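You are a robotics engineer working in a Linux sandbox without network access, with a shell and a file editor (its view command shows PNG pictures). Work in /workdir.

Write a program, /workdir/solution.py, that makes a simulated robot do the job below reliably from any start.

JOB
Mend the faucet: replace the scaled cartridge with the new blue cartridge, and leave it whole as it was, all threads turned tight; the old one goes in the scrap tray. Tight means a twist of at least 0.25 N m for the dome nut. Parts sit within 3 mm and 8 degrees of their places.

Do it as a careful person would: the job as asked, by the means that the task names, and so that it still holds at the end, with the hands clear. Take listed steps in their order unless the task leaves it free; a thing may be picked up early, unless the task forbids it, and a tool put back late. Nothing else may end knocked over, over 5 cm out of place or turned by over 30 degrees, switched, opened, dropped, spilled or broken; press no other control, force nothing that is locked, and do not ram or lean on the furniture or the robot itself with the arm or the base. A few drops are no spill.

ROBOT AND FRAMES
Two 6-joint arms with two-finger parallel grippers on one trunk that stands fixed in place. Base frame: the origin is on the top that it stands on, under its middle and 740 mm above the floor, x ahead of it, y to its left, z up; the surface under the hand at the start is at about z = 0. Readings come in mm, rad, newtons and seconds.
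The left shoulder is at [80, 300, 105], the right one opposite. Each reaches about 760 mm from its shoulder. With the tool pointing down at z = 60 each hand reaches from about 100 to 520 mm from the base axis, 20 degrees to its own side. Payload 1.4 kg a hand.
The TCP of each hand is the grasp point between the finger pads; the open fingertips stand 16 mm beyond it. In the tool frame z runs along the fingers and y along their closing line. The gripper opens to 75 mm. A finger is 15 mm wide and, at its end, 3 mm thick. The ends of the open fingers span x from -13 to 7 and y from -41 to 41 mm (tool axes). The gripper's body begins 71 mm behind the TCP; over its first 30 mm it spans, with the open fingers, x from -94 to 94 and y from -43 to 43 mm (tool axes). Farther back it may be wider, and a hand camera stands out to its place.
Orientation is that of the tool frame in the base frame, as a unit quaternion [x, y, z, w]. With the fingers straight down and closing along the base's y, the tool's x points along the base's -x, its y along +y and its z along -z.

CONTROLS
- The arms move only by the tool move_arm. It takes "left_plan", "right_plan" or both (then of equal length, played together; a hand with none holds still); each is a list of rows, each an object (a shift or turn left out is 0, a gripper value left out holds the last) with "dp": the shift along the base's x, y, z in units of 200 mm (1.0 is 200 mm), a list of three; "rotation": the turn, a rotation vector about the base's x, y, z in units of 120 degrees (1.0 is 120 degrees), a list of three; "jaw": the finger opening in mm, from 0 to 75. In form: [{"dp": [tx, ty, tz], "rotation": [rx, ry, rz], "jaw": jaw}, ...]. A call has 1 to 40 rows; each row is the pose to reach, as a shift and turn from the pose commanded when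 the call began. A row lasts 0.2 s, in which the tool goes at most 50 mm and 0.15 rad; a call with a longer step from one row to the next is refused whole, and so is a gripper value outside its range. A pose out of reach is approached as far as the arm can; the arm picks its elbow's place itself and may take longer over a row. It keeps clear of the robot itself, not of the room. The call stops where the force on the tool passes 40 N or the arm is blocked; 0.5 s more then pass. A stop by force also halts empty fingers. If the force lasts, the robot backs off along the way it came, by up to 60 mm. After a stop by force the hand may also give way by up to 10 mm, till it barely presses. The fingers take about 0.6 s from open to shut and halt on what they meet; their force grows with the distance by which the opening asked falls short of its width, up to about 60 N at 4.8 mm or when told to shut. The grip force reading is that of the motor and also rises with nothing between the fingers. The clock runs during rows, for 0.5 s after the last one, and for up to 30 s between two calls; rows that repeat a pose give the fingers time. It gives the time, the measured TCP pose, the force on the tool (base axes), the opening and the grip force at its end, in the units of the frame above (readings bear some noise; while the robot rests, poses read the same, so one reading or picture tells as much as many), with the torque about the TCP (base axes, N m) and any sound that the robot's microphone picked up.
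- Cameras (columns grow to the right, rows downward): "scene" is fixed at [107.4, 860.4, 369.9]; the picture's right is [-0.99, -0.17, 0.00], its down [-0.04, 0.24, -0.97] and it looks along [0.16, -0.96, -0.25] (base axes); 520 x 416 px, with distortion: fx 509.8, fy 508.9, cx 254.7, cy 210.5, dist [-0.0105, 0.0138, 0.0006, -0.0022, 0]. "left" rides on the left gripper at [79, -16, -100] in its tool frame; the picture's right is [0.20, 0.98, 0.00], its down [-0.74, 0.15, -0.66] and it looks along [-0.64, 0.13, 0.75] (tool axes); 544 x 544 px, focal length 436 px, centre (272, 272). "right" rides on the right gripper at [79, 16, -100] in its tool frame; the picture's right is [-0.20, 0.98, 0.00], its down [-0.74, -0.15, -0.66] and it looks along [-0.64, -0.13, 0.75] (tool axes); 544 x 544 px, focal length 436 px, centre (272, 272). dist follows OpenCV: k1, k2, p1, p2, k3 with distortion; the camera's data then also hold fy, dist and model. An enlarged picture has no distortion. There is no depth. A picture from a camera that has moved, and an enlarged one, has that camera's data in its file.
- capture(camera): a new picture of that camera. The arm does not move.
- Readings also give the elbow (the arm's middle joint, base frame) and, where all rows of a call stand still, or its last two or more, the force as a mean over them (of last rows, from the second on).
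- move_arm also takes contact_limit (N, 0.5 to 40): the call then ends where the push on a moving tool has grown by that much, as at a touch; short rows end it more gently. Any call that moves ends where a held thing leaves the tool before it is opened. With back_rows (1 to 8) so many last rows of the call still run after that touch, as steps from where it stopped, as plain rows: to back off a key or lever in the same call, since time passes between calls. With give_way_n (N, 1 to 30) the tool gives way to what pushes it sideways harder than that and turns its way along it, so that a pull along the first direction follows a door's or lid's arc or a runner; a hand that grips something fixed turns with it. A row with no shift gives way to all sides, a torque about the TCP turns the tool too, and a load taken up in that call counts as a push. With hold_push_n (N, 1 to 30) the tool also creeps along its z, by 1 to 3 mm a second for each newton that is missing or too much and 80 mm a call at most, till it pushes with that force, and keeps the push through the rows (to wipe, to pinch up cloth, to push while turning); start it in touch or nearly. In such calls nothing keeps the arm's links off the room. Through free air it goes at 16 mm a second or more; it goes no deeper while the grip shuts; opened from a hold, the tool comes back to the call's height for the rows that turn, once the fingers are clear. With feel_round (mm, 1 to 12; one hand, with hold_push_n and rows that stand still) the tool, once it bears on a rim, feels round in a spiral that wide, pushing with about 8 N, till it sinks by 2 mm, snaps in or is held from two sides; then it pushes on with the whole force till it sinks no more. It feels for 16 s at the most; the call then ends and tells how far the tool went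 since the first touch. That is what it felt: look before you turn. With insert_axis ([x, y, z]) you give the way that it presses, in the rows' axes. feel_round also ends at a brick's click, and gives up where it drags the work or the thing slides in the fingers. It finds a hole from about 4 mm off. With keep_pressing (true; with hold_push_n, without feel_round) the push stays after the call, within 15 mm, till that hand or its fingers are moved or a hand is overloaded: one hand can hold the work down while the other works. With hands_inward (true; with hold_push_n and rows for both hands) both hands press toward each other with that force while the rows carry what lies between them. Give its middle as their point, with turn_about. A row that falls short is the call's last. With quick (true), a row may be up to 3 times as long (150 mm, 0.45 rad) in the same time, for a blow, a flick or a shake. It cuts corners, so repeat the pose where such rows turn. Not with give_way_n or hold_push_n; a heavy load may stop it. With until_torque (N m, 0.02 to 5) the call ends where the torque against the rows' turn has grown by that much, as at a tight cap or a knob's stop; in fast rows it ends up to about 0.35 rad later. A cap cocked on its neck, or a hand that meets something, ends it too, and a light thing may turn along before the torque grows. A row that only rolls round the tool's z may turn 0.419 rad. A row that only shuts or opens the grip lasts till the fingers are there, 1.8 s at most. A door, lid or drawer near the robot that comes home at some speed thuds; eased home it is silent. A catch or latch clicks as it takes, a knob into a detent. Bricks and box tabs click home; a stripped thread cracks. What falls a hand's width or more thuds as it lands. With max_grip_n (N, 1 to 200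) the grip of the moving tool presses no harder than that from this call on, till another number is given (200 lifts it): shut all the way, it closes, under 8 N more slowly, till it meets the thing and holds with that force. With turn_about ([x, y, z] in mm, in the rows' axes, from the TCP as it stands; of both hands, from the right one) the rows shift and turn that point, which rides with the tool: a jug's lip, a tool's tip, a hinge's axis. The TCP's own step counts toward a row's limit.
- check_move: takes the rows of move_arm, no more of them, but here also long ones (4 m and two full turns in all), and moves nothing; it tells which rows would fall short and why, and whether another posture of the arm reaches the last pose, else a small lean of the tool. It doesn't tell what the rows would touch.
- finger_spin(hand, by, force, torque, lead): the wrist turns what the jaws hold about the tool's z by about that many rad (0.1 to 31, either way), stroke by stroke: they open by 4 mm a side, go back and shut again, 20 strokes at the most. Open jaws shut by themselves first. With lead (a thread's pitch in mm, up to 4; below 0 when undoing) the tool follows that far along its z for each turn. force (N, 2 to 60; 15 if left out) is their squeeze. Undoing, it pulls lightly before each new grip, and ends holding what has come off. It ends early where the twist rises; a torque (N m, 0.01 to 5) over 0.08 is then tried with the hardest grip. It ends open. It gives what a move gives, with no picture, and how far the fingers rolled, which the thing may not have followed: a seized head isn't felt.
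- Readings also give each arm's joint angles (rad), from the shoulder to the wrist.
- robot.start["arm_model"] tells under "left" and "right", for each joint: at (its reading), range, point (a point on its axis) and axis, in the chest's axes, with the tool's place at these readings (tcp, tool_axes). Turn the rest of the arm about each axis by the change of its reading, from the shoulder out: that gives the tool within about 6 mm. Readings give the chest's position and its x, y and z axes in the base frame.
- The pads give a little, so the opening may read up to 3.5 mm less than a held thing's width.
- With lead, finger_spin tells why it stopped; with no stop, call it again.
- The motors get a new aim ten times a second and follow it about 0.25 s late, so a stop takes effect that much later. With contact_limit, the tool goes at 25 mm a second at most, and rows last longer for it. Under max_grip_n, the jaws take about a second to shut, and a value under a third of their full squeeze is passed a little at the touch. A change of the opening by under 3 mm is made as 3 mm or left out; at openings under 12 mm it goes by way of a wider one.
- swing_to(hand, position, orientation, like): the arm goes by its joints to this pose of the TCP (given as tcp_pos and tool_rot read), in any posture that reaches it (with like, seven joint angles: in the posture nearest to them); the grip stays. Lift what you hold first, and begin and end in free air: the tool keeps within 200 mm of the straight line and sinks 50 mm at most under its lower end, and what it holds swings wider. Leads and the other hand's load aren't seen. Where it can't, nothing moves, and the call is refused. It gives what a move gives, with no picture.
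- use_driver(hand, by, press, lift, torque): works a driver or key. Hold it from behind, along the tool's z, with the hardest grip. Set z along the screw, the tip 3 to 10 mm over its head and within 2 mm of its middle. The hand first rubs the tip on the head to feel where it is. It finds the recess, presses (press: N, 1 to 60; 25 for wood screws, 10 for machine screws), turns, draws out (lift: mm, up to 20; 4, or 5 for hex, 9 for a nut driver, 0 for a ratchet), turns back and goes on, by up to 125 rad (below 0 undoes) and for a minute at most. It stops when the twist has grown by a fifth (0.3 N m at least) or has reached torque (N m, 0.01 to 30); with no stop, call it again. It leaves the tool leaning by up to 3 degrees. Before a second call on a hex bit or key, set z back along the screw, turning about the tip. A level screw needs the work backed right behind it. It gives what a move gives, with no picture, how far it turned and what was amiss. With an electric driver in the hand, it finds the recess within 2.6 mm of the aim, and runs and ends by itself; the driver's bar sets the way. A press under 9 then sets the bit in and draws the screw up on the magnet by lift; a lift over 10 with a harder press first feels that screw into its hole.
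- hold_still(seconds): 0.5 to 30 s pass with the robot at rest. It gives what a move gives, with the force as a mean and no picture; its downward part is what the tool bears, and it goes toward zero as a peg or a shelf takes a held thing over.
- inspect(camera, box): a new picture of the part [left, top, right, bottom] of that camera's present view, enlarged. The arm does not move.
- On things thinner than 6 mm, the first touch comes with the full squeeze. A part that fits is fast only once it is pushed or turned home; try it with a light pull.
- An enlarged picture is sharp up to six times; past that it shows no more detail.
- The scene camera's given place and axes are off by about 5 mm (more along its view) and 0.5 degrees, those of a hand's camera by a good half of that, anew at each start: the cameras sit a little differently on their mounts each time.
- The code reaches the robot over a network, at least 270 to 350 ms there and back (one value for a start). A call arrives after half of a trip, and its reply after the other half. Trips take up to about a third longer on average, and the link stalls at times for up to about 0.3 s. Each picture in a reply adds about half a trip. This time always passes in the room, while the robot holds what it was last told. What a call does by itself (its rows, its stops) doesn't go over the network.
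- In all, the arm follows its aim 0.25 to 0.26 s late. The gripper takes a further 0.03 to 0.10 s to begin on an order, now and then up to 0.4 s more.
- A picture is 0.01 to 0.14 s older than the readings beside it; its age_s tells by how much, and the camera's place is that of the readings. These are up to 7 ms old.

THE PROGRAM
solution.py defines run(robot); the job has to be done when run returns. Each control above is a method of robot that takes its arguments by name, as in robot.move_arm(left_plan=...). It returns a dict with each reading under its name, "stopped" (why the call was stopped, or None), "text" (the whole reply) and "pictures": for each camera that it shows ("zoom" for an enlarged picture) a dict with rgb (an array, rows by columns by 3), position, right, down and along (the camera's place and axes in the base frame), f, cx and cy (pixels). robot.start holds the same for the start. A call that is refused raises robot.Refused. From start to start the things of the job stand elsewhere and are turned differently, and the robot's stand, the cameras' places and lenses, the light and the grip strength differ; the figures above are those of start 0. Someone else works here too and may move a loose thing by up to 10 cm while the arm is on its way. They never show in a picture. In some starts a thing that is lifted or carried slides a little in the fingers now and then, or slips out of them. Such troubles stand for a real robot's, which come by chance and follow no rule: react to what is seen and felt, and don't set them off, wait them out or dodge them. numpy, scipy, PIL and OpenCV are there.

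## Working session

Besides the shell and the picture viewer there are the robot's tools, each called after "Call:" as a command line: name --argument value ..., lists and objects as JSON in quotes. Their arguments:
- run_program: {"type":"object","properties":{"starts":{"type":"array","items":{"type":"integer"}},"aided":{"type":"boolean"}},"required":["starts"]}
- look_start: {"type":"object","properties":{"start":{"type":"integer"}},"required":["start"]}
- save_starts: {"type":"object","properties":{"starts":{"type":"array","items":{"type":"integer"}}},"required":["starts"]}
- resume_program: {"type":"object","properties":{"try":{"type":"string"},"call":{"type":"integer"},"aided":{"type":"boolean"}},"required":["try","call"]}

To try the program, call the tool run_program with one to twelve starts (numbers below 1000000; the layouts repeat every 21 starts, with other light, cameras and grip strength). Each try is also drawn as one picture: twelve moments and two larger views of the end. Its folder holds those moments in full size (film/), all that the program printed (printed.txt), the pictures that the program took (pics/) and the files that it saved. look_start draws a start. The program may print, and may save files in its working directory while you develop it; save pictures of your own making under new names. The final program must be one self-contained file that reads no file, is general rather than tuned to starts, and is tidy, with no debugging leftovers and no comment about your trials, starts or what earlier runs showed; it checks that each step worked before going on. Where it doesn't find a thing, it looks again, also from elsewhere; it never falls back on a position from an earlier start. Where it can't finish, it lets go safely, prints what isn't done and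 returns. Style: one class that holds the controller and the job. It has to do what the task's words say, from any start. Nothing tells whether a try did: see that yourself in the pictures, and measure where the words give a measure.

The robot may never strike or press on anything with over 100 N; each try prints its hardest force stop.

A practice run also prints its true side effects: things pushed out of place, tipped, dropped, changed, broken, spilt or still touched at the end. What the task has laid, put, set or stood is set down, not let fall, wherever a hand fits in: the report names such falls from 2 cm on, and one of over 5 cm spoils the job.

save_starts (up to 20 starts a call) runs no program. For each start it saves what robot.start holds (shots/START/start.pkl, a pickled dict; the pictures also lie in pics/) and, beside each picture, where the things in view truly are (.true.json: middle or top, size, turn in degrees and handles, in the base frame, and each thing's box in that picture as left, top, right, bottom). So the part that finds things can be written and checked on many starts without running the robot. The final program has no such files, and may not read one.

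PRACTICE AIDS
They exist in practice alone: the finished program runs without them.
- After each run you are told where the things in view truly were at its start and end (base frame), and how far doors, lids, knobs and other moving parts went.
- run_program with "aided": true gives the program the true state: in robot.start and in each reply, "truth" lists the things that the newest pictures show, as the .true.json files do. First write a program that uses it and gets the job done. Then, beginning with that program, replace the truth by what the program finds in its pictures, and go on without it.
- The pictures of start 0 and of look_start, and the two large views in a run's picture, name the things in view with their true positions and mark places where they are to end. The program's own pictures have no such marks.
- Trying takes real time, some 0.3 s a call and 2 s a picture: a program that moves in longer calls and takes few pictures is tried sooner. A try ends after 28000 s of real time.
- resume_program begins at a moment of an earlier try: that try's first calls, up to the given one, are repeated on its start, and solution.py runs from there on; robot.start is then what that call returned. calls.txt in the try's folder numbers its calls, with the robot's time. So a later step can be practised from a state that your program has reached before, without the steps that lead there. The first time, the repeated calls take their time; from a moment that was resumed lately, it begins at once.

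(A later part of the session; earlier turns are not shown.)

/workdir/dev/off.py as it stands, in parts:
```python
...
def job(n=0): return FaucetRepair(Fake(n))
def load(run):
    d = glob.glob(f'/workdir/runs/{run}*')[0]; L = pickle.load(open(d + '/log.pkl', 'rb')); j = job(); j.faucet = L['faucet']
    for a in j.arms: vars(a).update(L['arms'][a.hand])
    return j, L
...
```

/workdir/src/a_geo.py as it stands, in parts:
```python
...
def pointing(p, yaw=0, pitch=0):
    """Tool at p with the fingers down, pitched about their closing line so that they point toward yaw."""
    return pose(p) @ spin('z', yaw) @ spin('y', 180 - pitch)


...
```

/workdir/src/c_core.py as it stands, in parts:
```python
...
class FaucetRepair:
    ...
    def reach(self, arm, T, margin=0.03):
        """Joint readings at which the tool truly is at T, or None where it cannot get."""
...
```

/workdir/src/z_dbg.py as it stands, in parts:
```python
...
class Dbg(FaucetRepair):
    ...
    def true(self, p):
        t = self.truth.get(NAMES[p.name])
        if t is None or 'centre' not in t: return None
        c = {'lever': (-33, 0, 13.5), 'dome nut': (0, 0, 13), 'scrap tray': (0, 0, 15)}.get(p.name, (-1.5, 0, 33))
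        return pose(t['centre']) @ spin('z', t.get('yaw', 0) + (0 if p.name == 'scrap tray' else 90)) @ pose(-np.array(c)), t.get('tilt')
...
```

```bash
cd /workdir; sed -n 290,509p src/d_job.py; cat src/z_dbg.py; cat dev/ed.py dev/off.py; ls dev
```

```text
        """Lower the held part by some depth into a mouth that lies so high over its seat, trying round about.

        Returns the seat as the part has found it.
        """
        part, facing = arm.load, spin('z', heading(self.tool(arm)[:3, 0]))
        for count, (x, y) in enumerate(PECKS):
            if count % 7 == 0:
                self.hover(arm, up(mouth + 7) @ seat)
            over = pose(apply(facing, (x, y, mouth + 3.5))) @ seat
            self.come_down(arm, over @ inv(part.held))
            self.settle(arm, over @ inv(part.held), 0.7, part.held[:3, 3])
            self.carry(arm, up(-3.5 - depth) @ over, step=2.5, free=False)
            if self.carried(arm)[2, 3] < seat[2, 3] + mouth - 0.55 * depth:
                return pose(np.r_[self.carried(arm)[:2, 3], seat[2, 3]], seat[:3, :3])
            self.carry(arm, over, step=4, free=False)
        self.withdraw(arm, 45)
        raise RuntimeError(f'the {part.name} does not go into its place')

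    def comes_up(self, arm):
        """Try what the fingers hold with a light pull, and come back if it stays."""
        before = self.tool(arm)
        self.line(arm, up(9) @ before, step=3, free=False)
        if self.tool(arm)[2, 3] > before[2, 3] + 4.5:
            return True
        self.line(arm, before, step=3, free=False)
        return False

    # ------------------------------------------------------------ the nut's thread

    def nut_pose(self, rise, roll):
        """The nut so high over its seat, turned so that the wrist that holds it has about this roll."""
        return (pose(self.faucet[:3, 3] + (0, 0, self.nut.seat + rise))
                @ spin('z', self.bearing(self.arm, self.faucet) + roll))

    def stroke(self, rise, start, end, step=7, **options):
        """Turn the tool round the faucet's axis from one roll to another."""
        grip = NUT_GRIP if self.arm.load is None else inv(self.nut.held)
        rolls = np.linspace(start, end, int(abs(end - start) / step) + 2)[1:]
        return self.follow(self.arm, [self.nut_pose(rise, roll) @ grip for roll in rolls], free=False, **options)

    def reach_round_nut(self, rise):
        """Lower the open fingers round the nut, and sight the faucet from both ends of a stroke."""
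        arm = self.arm
        self.enlist(arm)
        self.move(arm, self.nut_pose(rise + 68, 0) @ NUT_GRIP, jaw=self.nut.opening)
        self.line(arm, self.nut_pose(rise + 28, 0) @ NUT_GRIP)
        self.sight(self.look(arm))
        self.line(arm, self.nut_pose(rise, 0) @ NUT_GRIP, step=6)
        for start, end in ((0, STROKE), (STROKE, -STROKE)):
            self.stroke(rise, start, end, step=12)
            self.sight(self.look(arm))

    def grip_nut(self, rise, roll):
        self.settle(self.arm, self.nut_pose(rise, roll) @ NUT_GRIP, 3)
        self.grip(self.arm, 0)
        if not self.holds(self.arm, self.nut):
            raise LookupError('the fingers did not get hold of the dome nut')

    def unscrew(self):
        """Undo the nut stroke by stroke till it follows a light pull, and lift it off."""
        arm, nut = self.arm, self.nut
        self.reach_round_nut(nut.undone)
        for _ in range(12):
            self.grip_nut(nut.undone, -STROKE)
            self.stroke(nut.undone + 1, -STROKE, STROKE, until_torque=2)
            nut.undone = min(nut.undone + 0.75, 4.5)
            if nut.undone > 3.5:
                self.stroke(nut.undone + 0.25, STROKE, STROKE - 5)
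                if self.comes_up(arm):
                    nut.pose = self.tool(arm) @ inv(NUT_GRIP)
                    self.seize(arm, nut, NUT_GRIP)
                    self.carry(arm, self.nut_pose(32, STROKE - 5), step=5)
                    return self.carry(arm, self.nut_pose(72, STROKE - 5))
            self.grip(arm, nut.opening)
            self.stroke(nut.undone, STROKE, -STROKE, step=12)
        raise RuntimeError('the dome nut does not come off')

    def start_thread(self):
        """Set the held nut on its thread and give it half a turn under a light push."""
        arm, nut = self.arm, self.nut
        nut.held = nut.held @ spin('z', heading(inv(nut.held)[:3, 1]) - 90)
        self.move(arm, self.nut_pose(72, STROKE) @ inv(nut.held))
        self.gauge(self.look(arm))
        self.hover(arm, self.nut_pose(60, STROKE))
        self.carry(arm, self.nut_pose(32, STROKE), step=6)
        self.enter(arm, self.nut_pose(4.5, STROKE), 7.5, 9)
        self.stroke(4, STROKE, -STROKE, step=5, push=4, until_torque=0.5)
        nut.seated, nut.undone = True, 3.75
        self.release(arm)

    def tighten(self):
        """Run the nut down and pull it tight; tells whether it got tight, and that at the end of its thread."""
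        arm, nut = self.arm, self.nut
        for _ in range(9):
            self.stroke(nut.undone + 0.5, -STROKE, STROKE, step=12)
            self.grip_nut(nut.undone + 0.5, STROKE)
            nut.undone = max(nut.undone - 0.75, 0)
            stopped = self.stroke(nut.undone, STROKE, -STROKE, step=5, until_torque=0.45)
            if stopped:
                for _ in range(12):
                    turned = np.radians(2.5) * -arm.axes[5, 2]
                    self.send(arm, [arm.aim + turned * np.eye(6)[5]])
                    if abs(self.read(arm, 'ft_torque')[2]) > TIGHT:
                        self.steer(arm, [self.joints(arm)], free=False)
                        return nut.undone < 1.6
            self.grip(arm, nut.opening)
        return False

    # ------------------------------------------------------------ the steps of the job

    def remove_lever(self):
        if self.lever.seated:
            self.enlist(self.arm)
            grip = self.lever.grips[0]
            place = self.room_for(self.arm, self.lever, grip)
            self.take_from_seat(self.arm, self.lever, grip, 34)
            self.set_down(self.arm, place)

    def remove_nut(self):
        if self.nut.seated:
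            self.enlist(self.arm)
            place = self.room_for(self.arm, self.nut, NUT_GRIP)
            self.unscrew()
            self.set_down(self.arm, place)

    def tray_places(self, arm):
        middle = pose(self.tray.pose[:3, 3] * (1, 1, 0) + (0, 0, 4))
        return [(middle @ spin('z', self.bearing(arm, middle) + yaw), 35) for yaw in (0, 30, -30, 90, -90, 180)]

    def scrap_old(self):
        old, arms = self.old, (self.arm, self.helper)
        if old.seated:
            arm, grip = self.choose_grip(old, old.pose, self.tray_places, arms) or (self.arm, old.grips[0])
            self.take_from_seat(arm, old, grip, 40)
        else:
            arm = self.fetch(old, self.tray_places, arms)
        for _ in range(4):
            self.locate(self.tray)
            grip = inv(old.held)
            place = next((P for P, rise in self.tray_places(arm) if self.workable(arm, old, P, grip, rise)), None)
            if place is None:
                break
            self.move(arm, place @ grip @ up(-100))
            if self.still_there(self.tray, arm):
                return self.set_down(arm, pose(self.tray_places(arm)[0][0][:3, 3], place[:3, :3]))
        self.set_down(arm, self.room_for(arm, old, inv(old.held)))
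        raise LookupError('the scrap tray is out of the reach of this hand')

    def insert_new(self):
        arm, new = self.arm, self.new
        seat = self.faucet @ up(new.seat)
        self.fetch(new, lambda arm: [(seat, 42)], [arm])
        self.move(arm, up(60) @ seat @ inv(new.held))
        self.hover(arm, up(58) @ seat)
        seat = self.enter(arm, seat, 29, 10)
        for yaw in (0, 4, -4, 8, -8):
            self.carry(arm, seat @ spin('z', yaw), step=3, free=False, push=6)
            if self.carried(arm)[2, 3] < new.seat + 3:
                self.carry(arm, seat, free=False, push=14)
                new.seated = True
                self.release(arm)
                return self.withdraw(arm, 45)
        self.withdraw(arm, 60)
        raise RuntimeError('the key of the new cartridge does not go into its slot')

    def refit_nut(self):
        arm, nut = self.arm, self.nut
        if nut.seated:
            self.reach_round_nut(nut.undone)
        else:
            self.fetch(nut, lambda arm: [(self.nut_pose(0, roll), 25) for roll in (0, 120, 240)], [arm])
            self.start_thread()
        tight = self.tighten()
        self.grip(arm, nut.opening)
        self.withdraw(arm, 30)
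        self.withdraw(arm, 45)
        if not tight:
            self.remove_nut()
            raise LookupError('the dome nut did not run down its thread')

    def refit_lever(self):
        arm, lever = self.arm, self.lever
        seat = self.faucet @ up(lever.seat)
        self.fetch(lever, lambda arm: [(seat, 32)], [arm])
        self.move(arm, up(50) @ seat @ inv(lever.held))
        self.hover(arm, up(48) @ seat)
        seat = self.enter(arm, seat, 19, 10)
        for push in (8, 18, 25, 32, 40):
            self.carry(arm, seat, step=3, free=False, push=push)
            if (self.heard or push > 30) and not self.comes_up(arm):
                lever.seated = True
                self.release(arm)
                return self.withdraw(arm, 55)
        self.withdraw(arm, 50)
        raise RuntimeError('the lever does not click on')

    def recover(self):
        """After a slip or a miss: open the empty hands and raise them."""
        for arm in self.arms:
            if self.tool(arm)[2, 3] < 200:
                self.grip(arm, 70)
                self.withdraw(arm, 60)
        for part in self.parts:
            if not part.seated and part.pose[2, 3] > 10:
                for choice in range(3):
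                    self.look_at(self.arm, part.pose[:3, 3] * (1, 1, 0.4), 330, choice)
                raise RuntimeError('slipped')

    def work(self):
        self.survey()
        for step in (self.remove_lever, self.remove_nut, self.scrap_old, self.insert_new, self.refit_nut, self.refit_lever):
            for attempts_left in range(5, -1, -1):
                try:
                    step()
                    break
                except LookupError as trouble:
                    if not attempts_left:
                        raise RuntimeError(trouble)
                    self.recover()
        self.park(self.arm)


import pickle, time, traceback
np.set_printoptions(precision=1, suppress=True, linewidth=200)
OUT = open('dbg.txt', 'w')
def say(*a): print(*a, file=OUT, flush=True)
def show(A, B): return gap(A, B) * [1, 1, 1, 57.3, 57.3, 57.3]
NAMES = {'lever': 'lever handle', 'dome nut': 'dome nut', 'old cartridge': 'scaled cartridge', 'new cartridge': 'blue cartridge', 'scrap tray': 'scrap tray'}
class Dbg(FaucetRepair):
    def __init__(self, robot):
        self.log = []; self.steers = []; self.n = 0; self.truth = {t['name']: t for t in robot.start.get('truth') or []}; self.tag = ''; self.depth = 0; self.fresh = set()
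        super().__init__(robot)
    def call(self, control, **k):
        r = super().call(control, **k); self.n += 1
        self.fresh = {t['name'] for t in r.get('truth') or []}
        for t in r.get('truth') or []: self.truth[t['name']] = t
        extra = [l[:130] for l in r['text'].split('\n') if not l.startswith(('t:', 'left', 'right', 'chest', 'stops so far', 'pictures'))]
        if extra and control == 'move_arm': say('   !', self.n, extra, [(r[h + '_grip_width'], r[h + '_grasp_force']) for h in ('left', 'right')])
        return r
    def state(self, arm):
        T = self.tool(arm) if arm.load is None else self.carried(arm); p = T[:3, 3] - self.faucet[:3, 3]
        s = f"{self.n} {arm.hand[0]} {'tool' if arm.load is None else 'load'} {p} yaw {heading(T[:3, 0]):.0f} tilt {tilt(T):.1f} F {self.read(arm, 'force')} tz {self.read(arm, 'ft_torque')[2]:.2f} w {self.read(arm, 'grip_width')} g {self.read(arm, 'grasp_force')}"
        q = arm.load or (self.nut if self.tag in ('unscrew', 'tighten') else None)
        if q is not None and NAMES[q.name] in self.fresh and hasattr(self, 'F0'):
            t = self.true(q); s += f' | true {t[0][:3, 3] - self.F0[:3, 3]} yaw {heading(t[0][:3, 0]):.0f} tilt {t[1]}'
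        return s
    def steer(self, arm, path, free=True, **k):
        q0 = self.joints(arm); r = super().steer(arm, path, free, **k)
        if free and not r: self.steers.append((arm.hand, q0, np.array(path), self.joints(arm), arm.aim.copy(), arm.load and arm.load.name))
        return r
    def follow(self, arm, poses, **k):
        r = super().follow(arm, poses, **k)
        if not k.get('free', True): say('    go', self.state(arm), {a: b for a, b in k.items() if a != 'free'} or '', f'lag5 {1000 * (arm.aim - self.joints(arm))[5]:.0f}')
        return r
    def settle(self, arm, T, tol, point=(0, 0, 0)):
        n = self.n; super().settle(arm, T, tol, point)
        if self.n > n or tol < 2.5: say('    settle', (self.n - n) // 2, apply(self.tool(arm), point) - apply(T, point), self.state(arm))
    def send(self, arm, aims, **k):
        r = super().send(arm, aims, **k)
        if self.tag == 'tighten' and len(aims) == 1: say('    twist', self.state(arm))
        return r
    def look(self, arm):
        v = super().look(arm)
        self.log.append(dict(n=self.n, rgb=v.rgb, f=v.f, centre=v.centre, q=v.q, way=v.way, hand=arm.hand, camera=v.camera, jaw=float(self.read(arm, 'grip_width')), truth=dict(self.truth), faucet=self.faucet, eye=self.eye(arm), tag=self.tag,
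                             load=arm.load and (arm.load.name, arm.load.held), parts={p.name: (p.pose, p.seated) for p in self.parts}))
        return v
    def dump(self):
        for v in self.log: v['rgb'] = cv2.imencode('.png', v['rgb'])[1]
        pickle.dump(dict(views=self.log, steers=self.steers, arms={a.hand: {k: x for k, x in vars(a).items() if k != 'load'} for a in self.arms}, faucet=self.faucet), open('log.pkl', 'wb'))
        im = np.dstack([self.clear * 200, self.paper * 100, self.heap * .9]).astype(np.uint8)
        for T, S in self.scene(): im[distance(S, apply(inv(T), (GRID + (0, 0, 22)).reshape(-1, 3))).reshape(im.shape[:2]) < 5] = 255
        cv2.imwrite('map.png', im[::-1, ::-1])
    def true(self, p):
        t = self.truth.get(NAMES[p.name])
        if t is None or 'centre' not in t: return None
        c = {'lever': (-33, 0, 13.5), 'dome nut': (0, 0, 13), 'scrap tray': (0, 0, 15)}.get(p.name, (-1.5, 0, 33))
        return pose(t['centre']) @ spin('z', t.get('yaw', 0) + (0 if p.name == 'scrap tray' else 90)) @ pose(-np.array(c)), t.get('tilt')
    def error(self, p, T):
        t = self.true(p)
        if t is None or not hasattr(self, 'F0'): return ''
        e = show(self.F0 @ inv(self.faucet) @ T, t[0]); return f'err {e[:3]} yaw {e[5]:.0f} tilt {tilt(T):.0f}/{t[1]}'
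    def sight(self, view, doubt=3, guess=None):
        r = super().sight(view, doubt, guess); f = FITS[-1]
        if not hasattr(self, 'F0') and 'dome nut' in self.truth: self.F0 = pose(self.truth['dome nut']['centre'][:2] + [0])
        if self.faucet is not None: say(f'  sight {self.n} {view.arm.hand[0]} {r} {f.count} {f.share:.2f}', show(f.pose @ up(100), self.faucet @ up(100)))
        return r
    def spot(self, p, view):
        k = len(FITS); r = super().spot(p, view)
        if len(FITS) > k: say(f'  spot {self.n} {p.name} {r}', [(f.count, round(float(f.share), 2), round(float(mismatch(view, p.shape, f.pose, self.scene(p) + self.in_hand(view))), 2)) for f in FITS[k:]], (p.pose[:3, 3], self.error(p, p.pose)) if r else '')
        return r
    def gauge(self, view, *a, **k):
        p = view.arm.load; h = p.held; r = super().gauge(view, *a, **k); f = FITS[-1]
        say(f'  gauge {self.n} {p.name} {f.count} {f.share:.2f}', show(p.held, h), self.error(p, self.carried(view.arm)))
        return r
def traced(name):
    def f(self, *a, **k):
        old = self.tag; self.tag = name; say(f"> {name} {self.n} t={self.reply['t']}", *[x.name for x in a if hasattr(x, 'name')])
        try: return getattr(FaucetRepair, name)(self, *a, **k)
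        except Exception as e:
            if not getattr(e, 'told', 0): e.told = 1; say(f'X {name} {self.n}: {e!r}')
            raise
        finally: self.tag = old
    return f
for name in 'survey locate room_for pick_up set_down take_from_seat enter unscrew start_thread fetch remove_lever remove_nut scrap_old insert_new refit_nut refit_lever recover relay tighten inspect_work give_up'.split():
    if hasattr(FaucetRepair, name): setattr(Dbg, name, traced(name))
FITS = []; _fit = fit
def fit(*a, **k):
    FITS.append(_fit(*a, **k)); return FITS[-1]
def run(robot):
    j = Dbg(robot)
    try:
        j.work(); print('END', j.n, j.reply['t'])
    except Exception as e:
        say(traceback.format_exc()); print('FAILED', j.n, repr(e))
    finally:
        j.dump()
G='/workdir/src/a_geo.py'; V='/workdir/src/b_vis.py'; C='/workdir/src/c_core.py'; D='/workdir/src/d_job.py'; Z='/workdir/src/z_dbg.py'
def sub(f, a, b):
    s=open(f).read(); assert s.count(a) == 1, (f, a, s.count(a)); open(f,'w').write(s.replace(a,b))
def span(f, a, b, new):
    s=open(f).read(); i=s.index(a); k=len(s) if b is None else s.index(b, i + 1); open(f,'w').write(s[:i]+new+s[k:])
"""offline helpers: from off import *"""
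import sys, glob, pickle, os
_src = ''.join(open(f).read() for f in sorted(glob.glob('/workdir/src/[a-d]_*.py')))
exec(compile(_src, 'sol', 'exec'))
np.set_printoptions(precision=1, suppress=True, linewidth=200)
def show(A, B): return gap(A, B) * [1, 1, 1, 57.3, 57.3, 57.3]
class Fake:
    def __init__(s, n=0): s.start = pickle.load(open(f'/workdir/shots/{n}/start.pkl', 'rb'))
def job(n=0): return FaucetRepair(Fake(n))
def load(run):
    d = glob.glob(f'/workdir/runs/{run}*')[0]; L = pickle.load(open(d + '/log.pkl', 'rb')); j = job(); j.faucet = L['faucet']
    for a in j.arms: vars(a).update(L['arms'][a.hand])
    return j, L
def view_of(j, L, n):
    r = next(v for v in L['views'] if v['n'] == n); arm = j.arms[r['hand'] == 'right']
    v = make_view(dict(rgb=cv2.imdecode(r['rgb'], 1), f=r['f'], cx=r['centre'][0] + .5, cy=r['centre'][1] + .5))
    v.free = past_fingers(v, arm.mount, r['jaw']); v.arm, v.q, v.way, v.camera, v.rec = arm, r['q'], r['way'], r['camera'], r
    j.faucet = r['faucet']
    for p in j.parts: p.pose, p.seated = r['parts'][p.name]
    for a in j.arms: a.load = None
    if r['load']: arm.load = next(p for p in j.parts if p.name == r['load'][0]); arm.load.held = r['load'][1]
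    return v
def draw(v, fits, box=None, k=3):
    box = box or (0, 0, 544, 544); x0, y0, x1, y1 = box
    im = cv2.resize(np.ascontiguousarray(v.rgb[y0:y1, x0:x1, ::-1]), None, fx=k, fy=k, interpolation=cv2.INTER_CUBIC)
    im = np.clip(im * 1.5, 0, 255).astype(np.uint8)
    for f in fits:
        if not f.count: continue
        u = project(v, apply(inv(v.camera) @ f.pose, f.points))
        for p, g in zip(u, f.good): cv2.circle(im, tuple(int(round(t * 16)) for t in ((p - (x0, y0) + .5) * k - .5)), 16, (0, 255, 0) if g else (0, 0, 255), -1, cv2.LINE_AA, 4)
    return im
b1.py
ba0.py
cal0.pkl
core1.py
crop.py
e1.py
e10.py
e2.py
e3.py
e4.py
e5.py
e6.py
e7.py
e8.py
e9.py
ed.py
kin.py
lib0.py
lib1.py
off.py
refine.py
shape.py
sheet.py
t1.py
t10.py
t11.py
t12.py
t13.py
t2.py
t3.py
t4.py
t5.py
t6.py
t7.py
t8.py
t9.py
vis.py
```

View /workdir/start0/pics/000_scene.png

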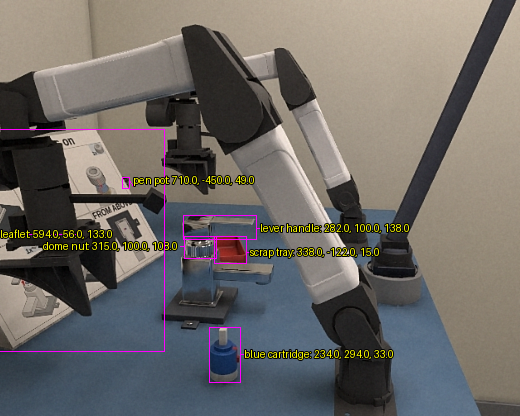

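```bash
cd /workdir; grep -n "" runs/025_start0/dbg.txt | grep -n -i -E "force|stop|^[0-9]+:>|^[0-9]+:X" | cut -c1-260 | head -60; ls runs | tail -20; ls runs/025_start0; cat shots/0/pics/*left*.true.json | head -c 3000
```

```text
1:1:> survey 0 t=0.0
9:9:> remove_lever 35 t=69.2
10:10:> room_for 35 t=69.2 lever
11:11:> take_from_seat 37 t=73.5 lever
17:17:> set_down 46 t=92.5
21:21:> remove_nut 54 t=108.2
22:22:> room_for 54 t=108.2 dome nut
23:23:> unscrew 56 t=114.4
50:50:   ! 99 ['stopped in row 3 (left hand): the held thing left the tool; the commanded pose is now the measured one'] [(0.0, 46.0), (0.0, 42.2)]
54:54:   ! 111 ['stopped in row 14 (left hand): the torque grew by the amount asked; the commanded pose is now the measured one'] [(48.2, 58.5), (0.0, 42.2)]
56:56:   ! 112 ['stopped in row 8 (left hand): the force on the tool passed its limit at 40 N (the readings are from after the stop); the commanded'] [(47.4, 53.3), (0.0, 42.3)]
59:59:> set_down 116 t=315.5
63:63:> scrap_old 124 t=334.9
64:64:> take_from_seat 124 t=334.9 old cartridge
69:69:> locate 135 t=355.8 scrap tray
72:72:> set_down 139 t=367.8
75:75:> insert_new 146 t=380.3
76:76:> fetch 146 t=380.3 new cartridge
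77:77:> locate 146 t=380.3 new cartridge
79:79:> room_for 148 t=388.1 new cartridge
80:80:> pick_up 150 t=392.5 new cartridge
82:82:X pick_up 152: LookupError('the new cartridge is not where it was')
83:83:> recover 152 t=400.4
84:84:> insert_new 154 t=404.7
85:85:> fetch 154 t=404.7 new cartridge
86:86:> locate 154 t=404.7 new cartridge
88:88:> pick_up 156 t=411.6 new cartridge
95:95:> enter 170 t=440.2
105:105:> refit_nut 190 t=473.7
106:106:> fetch 190 t=473.7 dome nut
107:107:> locate 190 t=473.7 dome nut
109:109:> pick_up 192 t=478.9 dome nut
114:114:> start_thread 202 t=497.8
118:118:> enter 209 t=514.2
188:188:X enter 478: RuntimeError('the dome nut does not go into its place')
015_start21
016_start21
017_start0
017_start9
018_start3
018_start9
019_start20
020_start21
021_start21
022_start21
023_start21
024_start21
025_start0
025_start1
025_start2
025_start3
025_start4
025_start5
026_start2
027_start0
calls.txt
dbg.txt
film
film.png
log.pkl
map.png
pics
printed.txt
solution.py
{"time_s": 0.0, "things": [{"name": "blue cartridge", "centre": [234.0, 294.0, 33.0], "size": [35.0, 38.0, 66.0], "yaw": -89.0, "tilt": 0, "foot_top_z": [0.0, 66.0]}, {"name": "dome nut", "centre": [315.0, 100.0, 108.0], "size": [50.0, 50.0, 26.0], "yaw": -90.0, "tilt": 0, "foot_top_z": [95.0, 121.0]}, {"name": "lever handle", "centre": [282.0, 100.0, 138.0], "size": [44.0, 110.0, 27.0], "yaw": -90.0, "tilt": 0, "foot_top_z": [125.0, 152.0]}, {"name": "scrap tray", "centre": [338.0, -122.0, 15.0], "size": [130.0, 100.0, 30.0], "yaw": -71.0, "tilt": 0, "foot_top_z": [0.0, 30.0]}, {"name": "leaflet", "centre": [594.0, 56.0, 133.0], "size": [420.0, 193.0, 265.0], "yaw": -101.0, "tilt": 0, "foot_top_z": [0.0, 265.0], "box": [0, 274, 207, 511]}, {"name": "pen pot", "centre": [710.0, -450.0, 49.0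], "size": [80.0, 80.0, 98.0], "yaw": -90.0, "tilt": 0, "foot_top_z": [0.0, 98.0]}, {"name": "tool box", "centre": [700.0, 590.0, 62.0], "size": [400.0, 208.0, 123.0], "yaw": -90.0, "tilt": 0, "foot_top_z": [0.0, 123.0], "box": [318, 420, 367, 471]}]}
```

```bash
cd /workdir; sed -n 23,62p runs/025_start0/dbg.txt | cut -c1-250; echo ......; sed -n 105,150p runs/025_start0/dbg.txt | cut -c1-250
```

```text
> unscrew 56 t=114.4
  sight 59 l True 219 0.53 [-1.6  0.8 -1.1  0.1 -0.2 -0.1]
    go 61 l tool [ -0.5  -1.8 113.5] yaw -128 tilt 179.4 F [ 1.4 -0.8  1.3] tz 0.00 w 68.8 g 0.1 | true [ 0.  0. 95.] yaw 0 tilt 0  lag5 21
  sight 62 l True 147 0.44 [-0.3 -0.1  0.6 -0.2 -0.1 -0.3]
    go 63 l tool [  1.4   1.6 112.5] yaw 49 tilt 179.1 F [ 1.6 -1.8  2. ] tz 0.04 w 68.8 g 0.1 | true [ 0.  0. 95.] yaw 0 tilt 0  lag5 -19
  sight 64 l True 180 0.47 [-0.  -1.2  1.7 -0.2  0.3  0.2]
    go 66 l tool [ 18.8 -18.3 116.1] yaw -127 tilt 174.9 F [ 4.3 -3.9  0.5] tz -0.01 w 0.0 g 44.4 | true [ 0.  0. 96.] yaw 142 tilt 0 {'until_torque': 2} lag5 9
    go 68 l tool [  0.1   0.7 113.7] yaw 48 tilt 174.6 F [ 1.5 -1.6  0.9] tz 0.02 w 67.7 g 0.1 | true [ 0.  0. 96.] yaw -115 tilt 0  lag5 -13
    go 70 l tool [ -3.6  -1.9 114.5] yaw -129 tilt 176.0 F [ 0.8 -0.1  2.5] tz -0.03 w 48.2 g 57.2 | true [ 0.  0. 97.] yaw 67 tilt 0 {'until_torque': 2} lag5 51
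    go 72 l tool [  0.9   0.2 114.4] yaw 48 tilt 174.6 F [ 2.  -2.3  0.6] tz 0.04 w 68.3 g 0.0 | true [ 0.  0. 97.] yaw 67 tilt 0  lag5 -14
    go 74 l tool [ -3.7  -2.2 115.1] yaw -129 tilt 176.0 F [ 2.4 -2.8  2.4] tz -0.07 w 48.2 g 56.3 | true [ 0.  0. 98.] yaw -113 tilt 0 {'until_torque': 2} lag5 46
    go 76 l tool [  0.1   0.2 115.7] yaw 48 tilt 174.5 F [ 1.8 -1.4 -0.1] tz 0.05 w 68.3 g 0.1 | true [ 0.  0. 98.] yaw -112 tilt 0  lag5 -14
    go 78 l tool [ -3.7  -1.9 116.4] yaw -129 tilt 176.0 F [ 0.7 -1.4  2.8] tz -0.06 w 48.4 g 55.3 | true [ 0.  0. 99.] yaw 67 tilt 0 {'until_torque': 2} lag5 53
    go 80 l tool [  0.7  -0.  116.1] yaw 48 tilt 174.6 F [ 2.3 -1.9  0.9] tz 0.02 w 68.4 g 0.1 | true [ 0.  0. 99.] yaw 68 tilt 0  lag5 -10
    go 82 l tool [ -3.3  -1.8 116.9] yaw -129 tilt 175.9 F [ 1.4 -2.3  2.2] tz -0.05 w 48.4 g 55.2 | true [ 0.  0. 99.] yaw -112 tilt 0 {'until_torque': 2} lag5 46
    go 83 l tool [ -4.   -2.3 117.2] yaw -133 tilt 175.9 F [-2.7  0.1 -0.3] tz 0.08 w 48.4 g 55.3 | true [ 0.  0. 99.] yaw -116 tilt 0  lag5 -0
    go 84 l tool [ -4.2  -2.6 117.2] yaw -133 tilt 174.1 F [ 5.6 -5.6  1.8] tz -0.06 w 48.8 g 57.7 | true [ 0.  0. 99.] yaw -117 tilt 0  lag5 5
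    go 85 l tool [ -4.5  -2.8 117. ] yaw -133 tilt 173.6 F [ 5.1 -4.2  7.2] tz -0.01 w 49.0 g 58.3 | true [ 0.  0. 99.] yaw -117 tilt 0  lag5 9
    go 87 l tool [  0.2   1.2 116.9] yaw 48 tilt 174.5 F [ 2.4 -0.9  1.5] tz 0.00 w 67.9 g 0.0 | true [ 0.  0. 99.] yaw -117 tilt 0  lag5 -15
    go 89 l tool [ -3.4  -2.3 117.4] yaw -129 tilt 175.9 F [ 1.2 -0.6  1.1] tz -0.01 w 48.1 g 56.7 | true [  0.   0. 100.] yaw 67 tilt 1 {'until_torque': 2} lag5 49
    go 90 l tool [ -4.9  -1.9 117.9] yaw -133 tilt 176.0 F [-2.5  0.  -2.2] tz 0.03 w 48.0 g 56.2 | true [  0.   0. 101.] yaw 62 tilt 1  lag5 9
    go 91 l tool [ -4.3  -1.2 119.8] yaw -134 tilt 173.0 F [ 0.9 -1.1 -0.1] tz 0.04 w 48.0 g 56.4 | true [  0.   1. 102.] yaw 62 tilt 4  lag5 15
    go 92 l tool [ -4.8  -1.9 119.4] yaw -134 tilt 172.8 F [ 1.6 -1.5  4.2] tz 0.00 w 48.0 g 55.6 | true [ -1.   0. 101.] yaw 62 tilt 4  lag5 29
    go 94 l tool [  1.   -0.4 117.6] yaw 48 tilt 174.7 F [ 2.7 -1.7  1.4] tz 0.01 w 68.0 g 0.1 | true [  0.   0. 100.] yaw 61 tilt 0  lag5 -8
    go 96 l tool [-21.5 -18.4 122.7] yaw -133 tilt 172.2 F [-4.1 -6.2  1.5] tz -0.43 w 40.6 g 53.8 | true [  0.   0. 100.] yaw 161 tilt 0 {'until_torque': 2} lag5 93
    go 97 l tool [-23.  -17.9 122.6] yaw -136 tilt 172.0 F [-8.  -4.8 -1.9] tz 0.07 w 40.1 g 51.1 | true [  0.   0. 100.] yaw 160 tilt 0  lag5 18
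    go 98 l tool [-25.1 -21.1 125.2] yaw -137 tilt 169.3 F [ 1.1 -3.7 -2.5] tz -0.17 w 38.9 g 57.1 | true [  0.   0. 100.] yaw 161 tilt 0  lag5 11
   ! 99 ['stopped in row 3 (left hand): the held thing left the tool; the commanded pose is now the measured one'] [(0.0, 46.0), (0.0, 42.2)]
    go 99 l tool [-29.  -30.4 132.8] yaw -138 tilt 165.2 F [-0.6 -0.6  2.3] tz 0.05 w 0.0 g 46.0 | true [  0.   0. 100.] yaw 161 tilt 0  lag5 0
    go 101 l tool [  3.3   6.2 114.2] yaw 49 tilt 179.4 F [ 1.1 -1.3  1.6] tz 0.02 w 68.2 g 0.0 | true [  0.   0. 100.] yaw 161 tilt 0  lag5 -14
    settle 4 [-1.   2.9 -5.3] 109 l tool [  0.3   4.4 116.2] yaw 48 tilt 179.6 F [ 2.3 -2.3  0.9] tz 0.01 w 68.2 g 0.0 | true [  0.   0. 100.] yaw 161 tilt 0
   ! 111 ['stopped in row 14 (left hand): the torque grew by the amount asked; the commanded pose is now the measured one'] [(48.2, 58.5), (0.0, 42.2)]
    go 111 l tool [ -6.3  15.3 118.4] yaw 104 tilt 174.8 F [-1.  -1.5  0.5] tz -0.22 w 48.2 g 58.5 | true [  0.   0. 100.] yaw 161 tilt 0 {'until_torque': 2} lag5 0
   ! 112 ['stopped in row 8 (left hand): the force on the tool passed its limit at 40 N (the readings are from after the stop); the commanded'] [(47.4, 53.3), (0.0, 42.3)]
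    go 112 l tool [-16.4  14.4 117.7] yaw 132 tilt 176.3 F [-2.1 -0.7 -3.5] tz 0.06 w 47.4 g 53.3 | true [  0.   0. 100.] yaw 159 tilt 0  lag5 0
    go 113 l tool [-17.3  15.2 127.8] yaw 131 tilt 175.6 F [-2.2  1.9 -2.4] tz 0.03 w 47.4 g 53.3 | true [  0.   0. 108.] yaw 158 tilt 0  lag5 30
> set_down 116 t=315.5
  gauge 118 dome nut 17 0.10 [0. 0. 0. 0. 0. 0.] err [-10.5  16.5  -3.5] yaw 153 tilt 0/4
    go 120 l load [-130.9 -109.6   -2.3] yaw -71 tilt 0.4 F [-0.4 -0.5  3.9] tz 0.01 w 47.3 g 52.4 | true [-122. -125.    2.] yaw 135 tilt 4  lag5 38
    go 121 l load [-131.1 -109.    -2.7] yaw -71 tilt 0.3 F [ 0.  -0.5  5.8] tz 0.00 w 47.3 g 52.6 | true [-122. -125.    2.] yaw 135 tilt 4  lag5 38
......
> refit_nut 190 t=473.7
> fetch 190 t=473.7 dome nut
> locate 190 t=473.7 dome nut
  spot 192 dome nut True [(140, 0.65, 0.03)] (array([181. , -29.1,   0. ]), 'err [ 1.1 -2.9  0. ] yaw 155 tilt 0/0')
> pick_up 192 t=478.9 dome nut
  spot 194 dome nut True [(208, 0.97, 0.01)] (array([179.5, -26.2,  -0.1]), 'err [-0.4  0.  -0.1] yaw 155 tilt 0/0')
  spot 196 dome nut True [(171, 0.81, 0.01)] (array([178.5, -28.1,  -0.1]), 'err [-1.4 -1.9 -0.1] yaw 155 tilt 0/0')
    settle 1 [-0.   0.1 -0.7] 199 l tool [-124.  -125.1   21.1] yaw 109 tilt 179.6 F [ 0.8 -0.2  0.4] tz 0.00 w 68.0 g 0.0
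  gauge 201 dome nut 123 0.68 [-0.2  0.2 -0.6 -0.1  0.1 -0. ] err [-3.8 -2.9  0.5] yaw 155 tilt 1/0
> start_thread 202 t=497.8
  gauge 204 dome nut 97 0.55 [ 1.  -0.8 -2.1  0.  -1.8  0. ] err [-2.3 -3.   2.5] yaw 155 tilt 6/6
  gauge 208 dome nut 95 0.54 [ 1.3 -0.1 -1.4 -0.   0.3 -0. ] err [-4.3 -4.9  2.8] yaw 155 tilt 0/1
  sight 208 l True 149 0.54 [-0.6 -0.1 -2.  -0.1  0.6  0.3]
> enter 209 t=514.2
  gauge 213 dome nut 101 0.49 [-0.3  0.   0.5 -0.   0.8 -0. ] err [-3.  -2.5  3. ] yaw 156 tilt 1/2
  sight 213 l True 126 0.53 [-0.2  0.9 -0.1  0.2 -0.2 -0.2]
    settle 1 [-0.4  0.1 -0.1] 217 l load [ -0.4   0.1 110.4] yaw 52 tilt 0.2 F [ 2.3 -0.5  6.3] tz 0.00 w 48.8 g 59.4 | true [  2.   4. 107.] yaw -103 tilt 1
    go 218 l load [ -1.3  -1.3 109.6] yaw 52 tilt 1.4 F [ 2.5  1.  14. ] tz -0.01 w 48.8 g 60.0 | true [  2.   4. 107.] yaw -103 tilt 2  lag5 43
    go 219 l load [ -1.9  -0.9 109.5] yaw 52 tilt 0.3 F [-2.1  1.6  1. ] tz -0.05 w 48.8 g 59.7 | true [  2.   4. 107.] yaw -103 tilt 1  lag5 41
    settle 5 [-0.5 -0.8  0. ] 231 l load [  0.5   0.5 110.5] yaw 52 tilt 0.4 F [ 1.2 -2.7  5.5] tz 0.06 w 48.8 g 59.5 | true [  3.   3. 107.] yaw -103 tilt 1
    go 232 l load [  0.4  -0.4 109.2] yaw 52 tilt 1.2 F [ 1.1  0.  14.9] tz 0.00 w 48.8 g 60.4 | true [  3.   3. 108.] yaw -103 tilt 2  lag5 41
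    go 233 l load [ -0.3   0.1 110.1] yaw 52 tilt 0.5 F [-2.4  0.4  1.2] tz -0.02 w 48.8 g 60.1 | true [  3.   3. 107.] yaw -103 tilt 2  lag5 39
    settle 3 [ 0.4  0.3 -0.4] 241 l load [ -0.6  -1.  110.1] yaw 52 tilt 0.6 F [ 2.5 -0.1  5.1] tz -0.08 w 48.8 g 60.2 | true [  3.   4. 107.] yaw -103 tilt 1
    go 242 l load [ -0.3  -0.6 109.7] yaw 52 tilt 1.8 F [ 1.4  0.7 11.5] tz -0.04 w 48.8 g 60.0 | true [  3.   4. 108.] yaw -103 tilt 2  lag5 53
    go 243 l load [ -0.5   0.3 110. ] yaw 52 tilt 0.6 F [-1.4  1.3  1.1] tz -0.02 w 48.8 g 59.4 | true [  3.   4. 107.] yaw -103 tilt 1  lag5 51
    settle 6 [ 0.1 -0.5 -0.5] 257 l load [ -0.5   1.  110. ] yaw 52 tilt 0.2 F [ 1.8 -0.8  4.7] tz -0.06 w 48.8 g 60.0 | true [  2.   4. 107.] yaw -103 tilt 1
    go 258 l load [  0.4   1.7 109.4] yaw 52 tilt 1.4 F [ 1.3  0.  12.1] tz -0.01 w 48.8 g 59.7 | true [  2.   5. 107.] yaw -103 tilt 2  lag5 38
    go 259 l load [ -0.6   2.9 109.5] yaw 52 tilt 0.1 F [-2.4  0.4 -0.2] tz 0.00 w 48.8 g 59.1 | true [  2.   4. 107.] yaw -103 tilt 1  lag5 41
    settle 6 [-0.7  0.9 -0.1] 273 l load [  1.1   0.6 110.4] yaw 52 tilt 0.2 F [ 1.2 -1.4  5.4] tz -0.01 w 48.8 g 59.4 | true [  3.   4. 107.] yaw -104 tilt 1
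    go 274 l load [  0.2   0.1 109. ] yaw 52 tilt 0.8 F [ 1.4  0.8 13.3] tz -0.05 w 48.8 g 59.0 | true [  3.   4. 107.] yaw -104 tilt 2  lag5 59
    go 275 l load [ -0.    0.6 109.8] yaw 52 tilt 0.3 F [-3.   1.6  1.4] tz -0.04 w 48.8 g 59.6 | true [  3.   4. 107.] yaw -104 tilt 1  lag5 57
    settle 3 [ 0.9 -0.3 -0.4] 283 l load [ -0.8  -0.1 110.1] yaw 52 tilt 0.4 F [ 0.5 -2.2  4.5] tz 0.06 w 48.8 g 59.5 | true [  1.   3. 107.] yaw -104 tilt 1
    go 284 l load [ -1.5  -0.4 109.4] yaw 52 tilt 1.9 F [ 2.3  0.6 10.8] tz -0.02 w 48.8 g 59.5 | true [  1.   3. 107.] yaw -103 tilt 3  lag5 51
    go 285 l load [ -2.8  -0.  108.9] yaw 52 tilt 0.5 F [-2.6  0.4  0.3] tz -0.01 w 48.8 g 59.7 | true [  1.   3. 107.] yaw -103 tilt 2  lag5 49
    settle 5 [-0.3  0.9 -0.2] 297 l load [  0.3  -0.7 110.3] yaw 52 tilt 0.6 F [ 2.2 -0.6  4.8] tz -0.07 w 48.8 g 59.8 | true [  3.   3. 107.] yaw -103 tilt 1
    go 298 l load [  0.5  -0.8 110.2] yaw 52 tilt 1.0 F [ 1.   0.  11.5] tz -0.04 w 48.8 g 59.6 | true [  3.   3. 107.] yaw -103 tilt 2  lag5 59
    go 299 l load [  0.2   0.1 109.7] yaw 52 tilt 0.1 F [-1.5  0.9  0.3] tz 0.00 w 48.8 g 59.7 | true [  3.   3. 107.] yaw -103 tilt 1  lag5 58
  gauge 303 dome nut 104 0.47 [-1.6  0.9  3.  -0.1  1.5 -0. ] err [-1.8 -1.7  0.9] yaw 156 tilt 1/1
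  sight 303 l True 136 0.56 [-0.  -0.3  0.6  0.  -0.1 -0. ]
    settle 4 [-0.7 -0.   0. ] 313 l load [  1.3   2.7 110.5] yaw 52 tilt 0.1 F [ 1.1 -2.1  0.7] tz -0.04 w 48.8 g 59.0 | true [  3.   4. 110.] yaw -103 tilt 0
    go 314 l load [  0.9   2.8 106.5] yaw 52 tilt 0.6 F [ 1.4 -0.6  8.2] tz -0.04 w 48.8 g 59.6 | true [  3.   4. 107.] yaw -103 tilt 1  lag5 48
    go 315 l load [  0.9   3.9 110.6] yaw 52 tilt 0.2 F [-3.6  0.3 -3. ] tz 0.01 w 48.8 g 59.1 | true [  3.   4. 111.] yaw -103 tilt 1  lag5 50
    settle 6 [ 0.9 -0.2 -1.2] 329 l load [ -1.2  -2.9 109.3] yaw 52 tilt 0.2 F [ 1.8 -1.6  0.8] tz 0.00 w 48.8 g 59.4 | true [  1.  -2. 109.] yaw -103 tilt 0
    go 330 l load [ -1.2  -4.1 107.7] yaw 52 tilt 1.2 F [ 1.6 -0.9  7.3] tz 0.00 w 48.8 g 59.5 | true [  1.  -2. 108.] yaw -103 tilt 2  lag5 43
    go 331 l load [ -4.9  -1.2 113.1] yaw 52 tilt 0.3 F [-2.6  0.9 -2. ] tz 0.04 w 48.8 g 59.4 | true [ -2.   0. 113.] yaw -103 tilt 1  lag5 42
    settle 1 [ 0.1 -0.2  0.5] 335 l load [  0.5   2.7 111. ] yaw 52 tilt 0.2 F [ 1.2 -1.5  0.2] tz -0.07 w 48.8 g 59.7 | true [  2.   4. 110.] yaw -104 tilt 0
```

```bash
cd /workdir/dev; cat > r1.py <<'EOF'
from off import *
j = job(0); arm = j.arms[0]
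print(arm.limits, arm.points)
arm.limits = arm.limits + (-1, 1)
np.set_printoptions(precision=2)
for z in (60, 100, 112, 117, 122, 130, 140, 160):
    print(z, [ (lambda q: None if q is None else round(float(q[3]),2))(j.reach(arm, pointing(arm.points[0]*(1,1,0)+(r,0,z)))) for r in range(160, 520, 30)])
print(list(range(160,520,30)))
import json
for n in range(20):
    t = json.load(open(glob.glob(f'/workdir/shots/{n}/pics/*left*.true.json')[0]))['things']
    c = [x for x in t if x['name']=='dome nut']
    s = pickle.load(open(f'/workdir/shots/{n}/start.pkl','rb'))
    if c:
        p = np.array(c[0]['centre']); print(n, p, [round(float(np.hypot(p[0]-80, p[1]-y))) for y in (300,-300)], s['chest position'])
for run in sorted(glob.glob('/workdir/runs/02[35]*')):
    j, L = load(run.split('/')[-1]); print(run[-10:], j.faucet[:3,3], [np.round(a.errors[:6],3).tolist() for a in j.arms if len(a.sights)])
EOF
python3 r1.py
```

```text
[[-2.5  3. ]
 [-1.5  2. ]
 [ 0.1  3. ]
 [-1.5  1.5]
 [ 0.1  3.1]
 [-2.   2. ]] [[ 60.  299.9  64. ]
 [ 80.  299.7 104.9]
 [192.2 298.5 343.9]
 [444.4 295.7 345. ]
 [482.8 295.3 270.4]
 [442.8 295.3 235.7]]
60 [1.08, 1.06, 1.05, 1.06, 1.08, 1.12, 1.16, 1.23, 1.31, 1.44, None, None]
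100 [1.25, 1.23, 1.22, 1.22, 1.24, 1.27, 1.32, 1.38, 1.48, 1.67, None, None]
112 [1.3, 1.28, 1.27, 1.27, 1.29, 1.32, 1.36, 1.43, 1.54, None, None, None]
117 [1.32, 1.3, 1.28, 1.29, 1.3, 1.34, 1.38, 1.45, 1.56, None, None, None]
122 [1.34, 1.32, 1.3, 1.31, 1.32, 1.36, 1.4, 1.48, 1.59, None, None, None]
130 [1.37, 1.35, 1.34, 1.34, 1.36, 1.39, 1.44, 1.51, 1.63, None, None, None]
140 [1.41, 1.39, 1.38, 1.38, 1.4, 1.43, 1.48, 1.56, 1.7, None, None, None]
160 [1.49, 1.47, 1.46, 1.46, 1.48, 1.51, 1.57, 1.66, None, None, None, None]
[160, 190, 220, 250, 280, 310, 340, 370, 400, 430, 460, 490]
0 [315. 100. 108.] [309, 464] [-0.0, -0.1, 104.9]
1 [315. 150. 108.] [279, 508] [-0.1, 0.0, 105.2]
2 [265. -50. 108.] [396, 311] [-0.2, -0.0, 105.1]
3 [315. 100. 108.] [309, 464] [-0.0, 0.0, 105.1]
4 [ 315. -100.  108.] [464, 309] [0.2, 0.1, 105.1]
5 [215.   0. 108.] [329, 329] [0.2, 0.1, 105.0]
6 [215.   0. 108.] [329, 329] [0.1, 0.0, 104.9]
7 [265.  50. 108.] [311, 396] [-0.1, -0.1, 105.2]
8 [315. 100. 108.] [309, 464] [-0.1, -0.1, 105.0]
9 [215. -50. 108.] [375, 284] [-0.2, 0.1, 105.0]
10 [315. 100. 108.] [309, 464] [0.3, 0.1, 105.0]
11 [215.  50. 108.] [284, 375] [0.1, 0.2, 104.9]
12 [315. 100. 108.] [309, 464] [0.1, -0.1, 104.9]
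13 [265. 150. 108.] [238, 487] [-0.1, -0.1, 105.0]
14 [315. 100. 108.] [309, 464] [0.1, 0.0, 105.1]
15 [315. 100. 108.] [309, 464] [-0.1, 0.2, 104.9]
16 [315. 100. 108.] [309, 464] [0.1, 0.2, 105.1]
17 [315. 150. 108.] [279, 508] [-0.1, -0.1, 104.9]
18 [315. 100. 108.] [309, 464] [-0.1, 0.0, 105.2]
19 [315. 100. 108.] [309, 464] [0.1, 0.0, 104.9]
23_start21 [298.48 100.49   0.  ] [[-0.002, 0.003, -0.003, 0.078, -0.015, 0.013]]
025_start0 [301.79  98.89   0.  ] [[-0.003, 0.003, -0.002, 0.078, -0.011, 0.013]]
025_start1 [283.74 146.64   0.  ] [[-0.0, 0.005, 0.009, 0.129, -0.032, 0.015]]
025_start2 [274.23 -41.08   0.  ] [[0.024, 0.018, -0.028, 0.001, 0.004, 0.117]]
025_start3 [320.83 103.78   0.  ] [[-0.003, -0.0, -0.007, -0.001, 0.006, 0.005]]
025_start4 [ 308.65 -100.65    0.  ] [[0.005, -0.007, -0.003, 0.056, 0.032, 0.007]]
025_start5 [211.68  -1.25   0.  ] [[-0.015, 0.001, -0.009, 0.055, 0.004, 0.001]]
```

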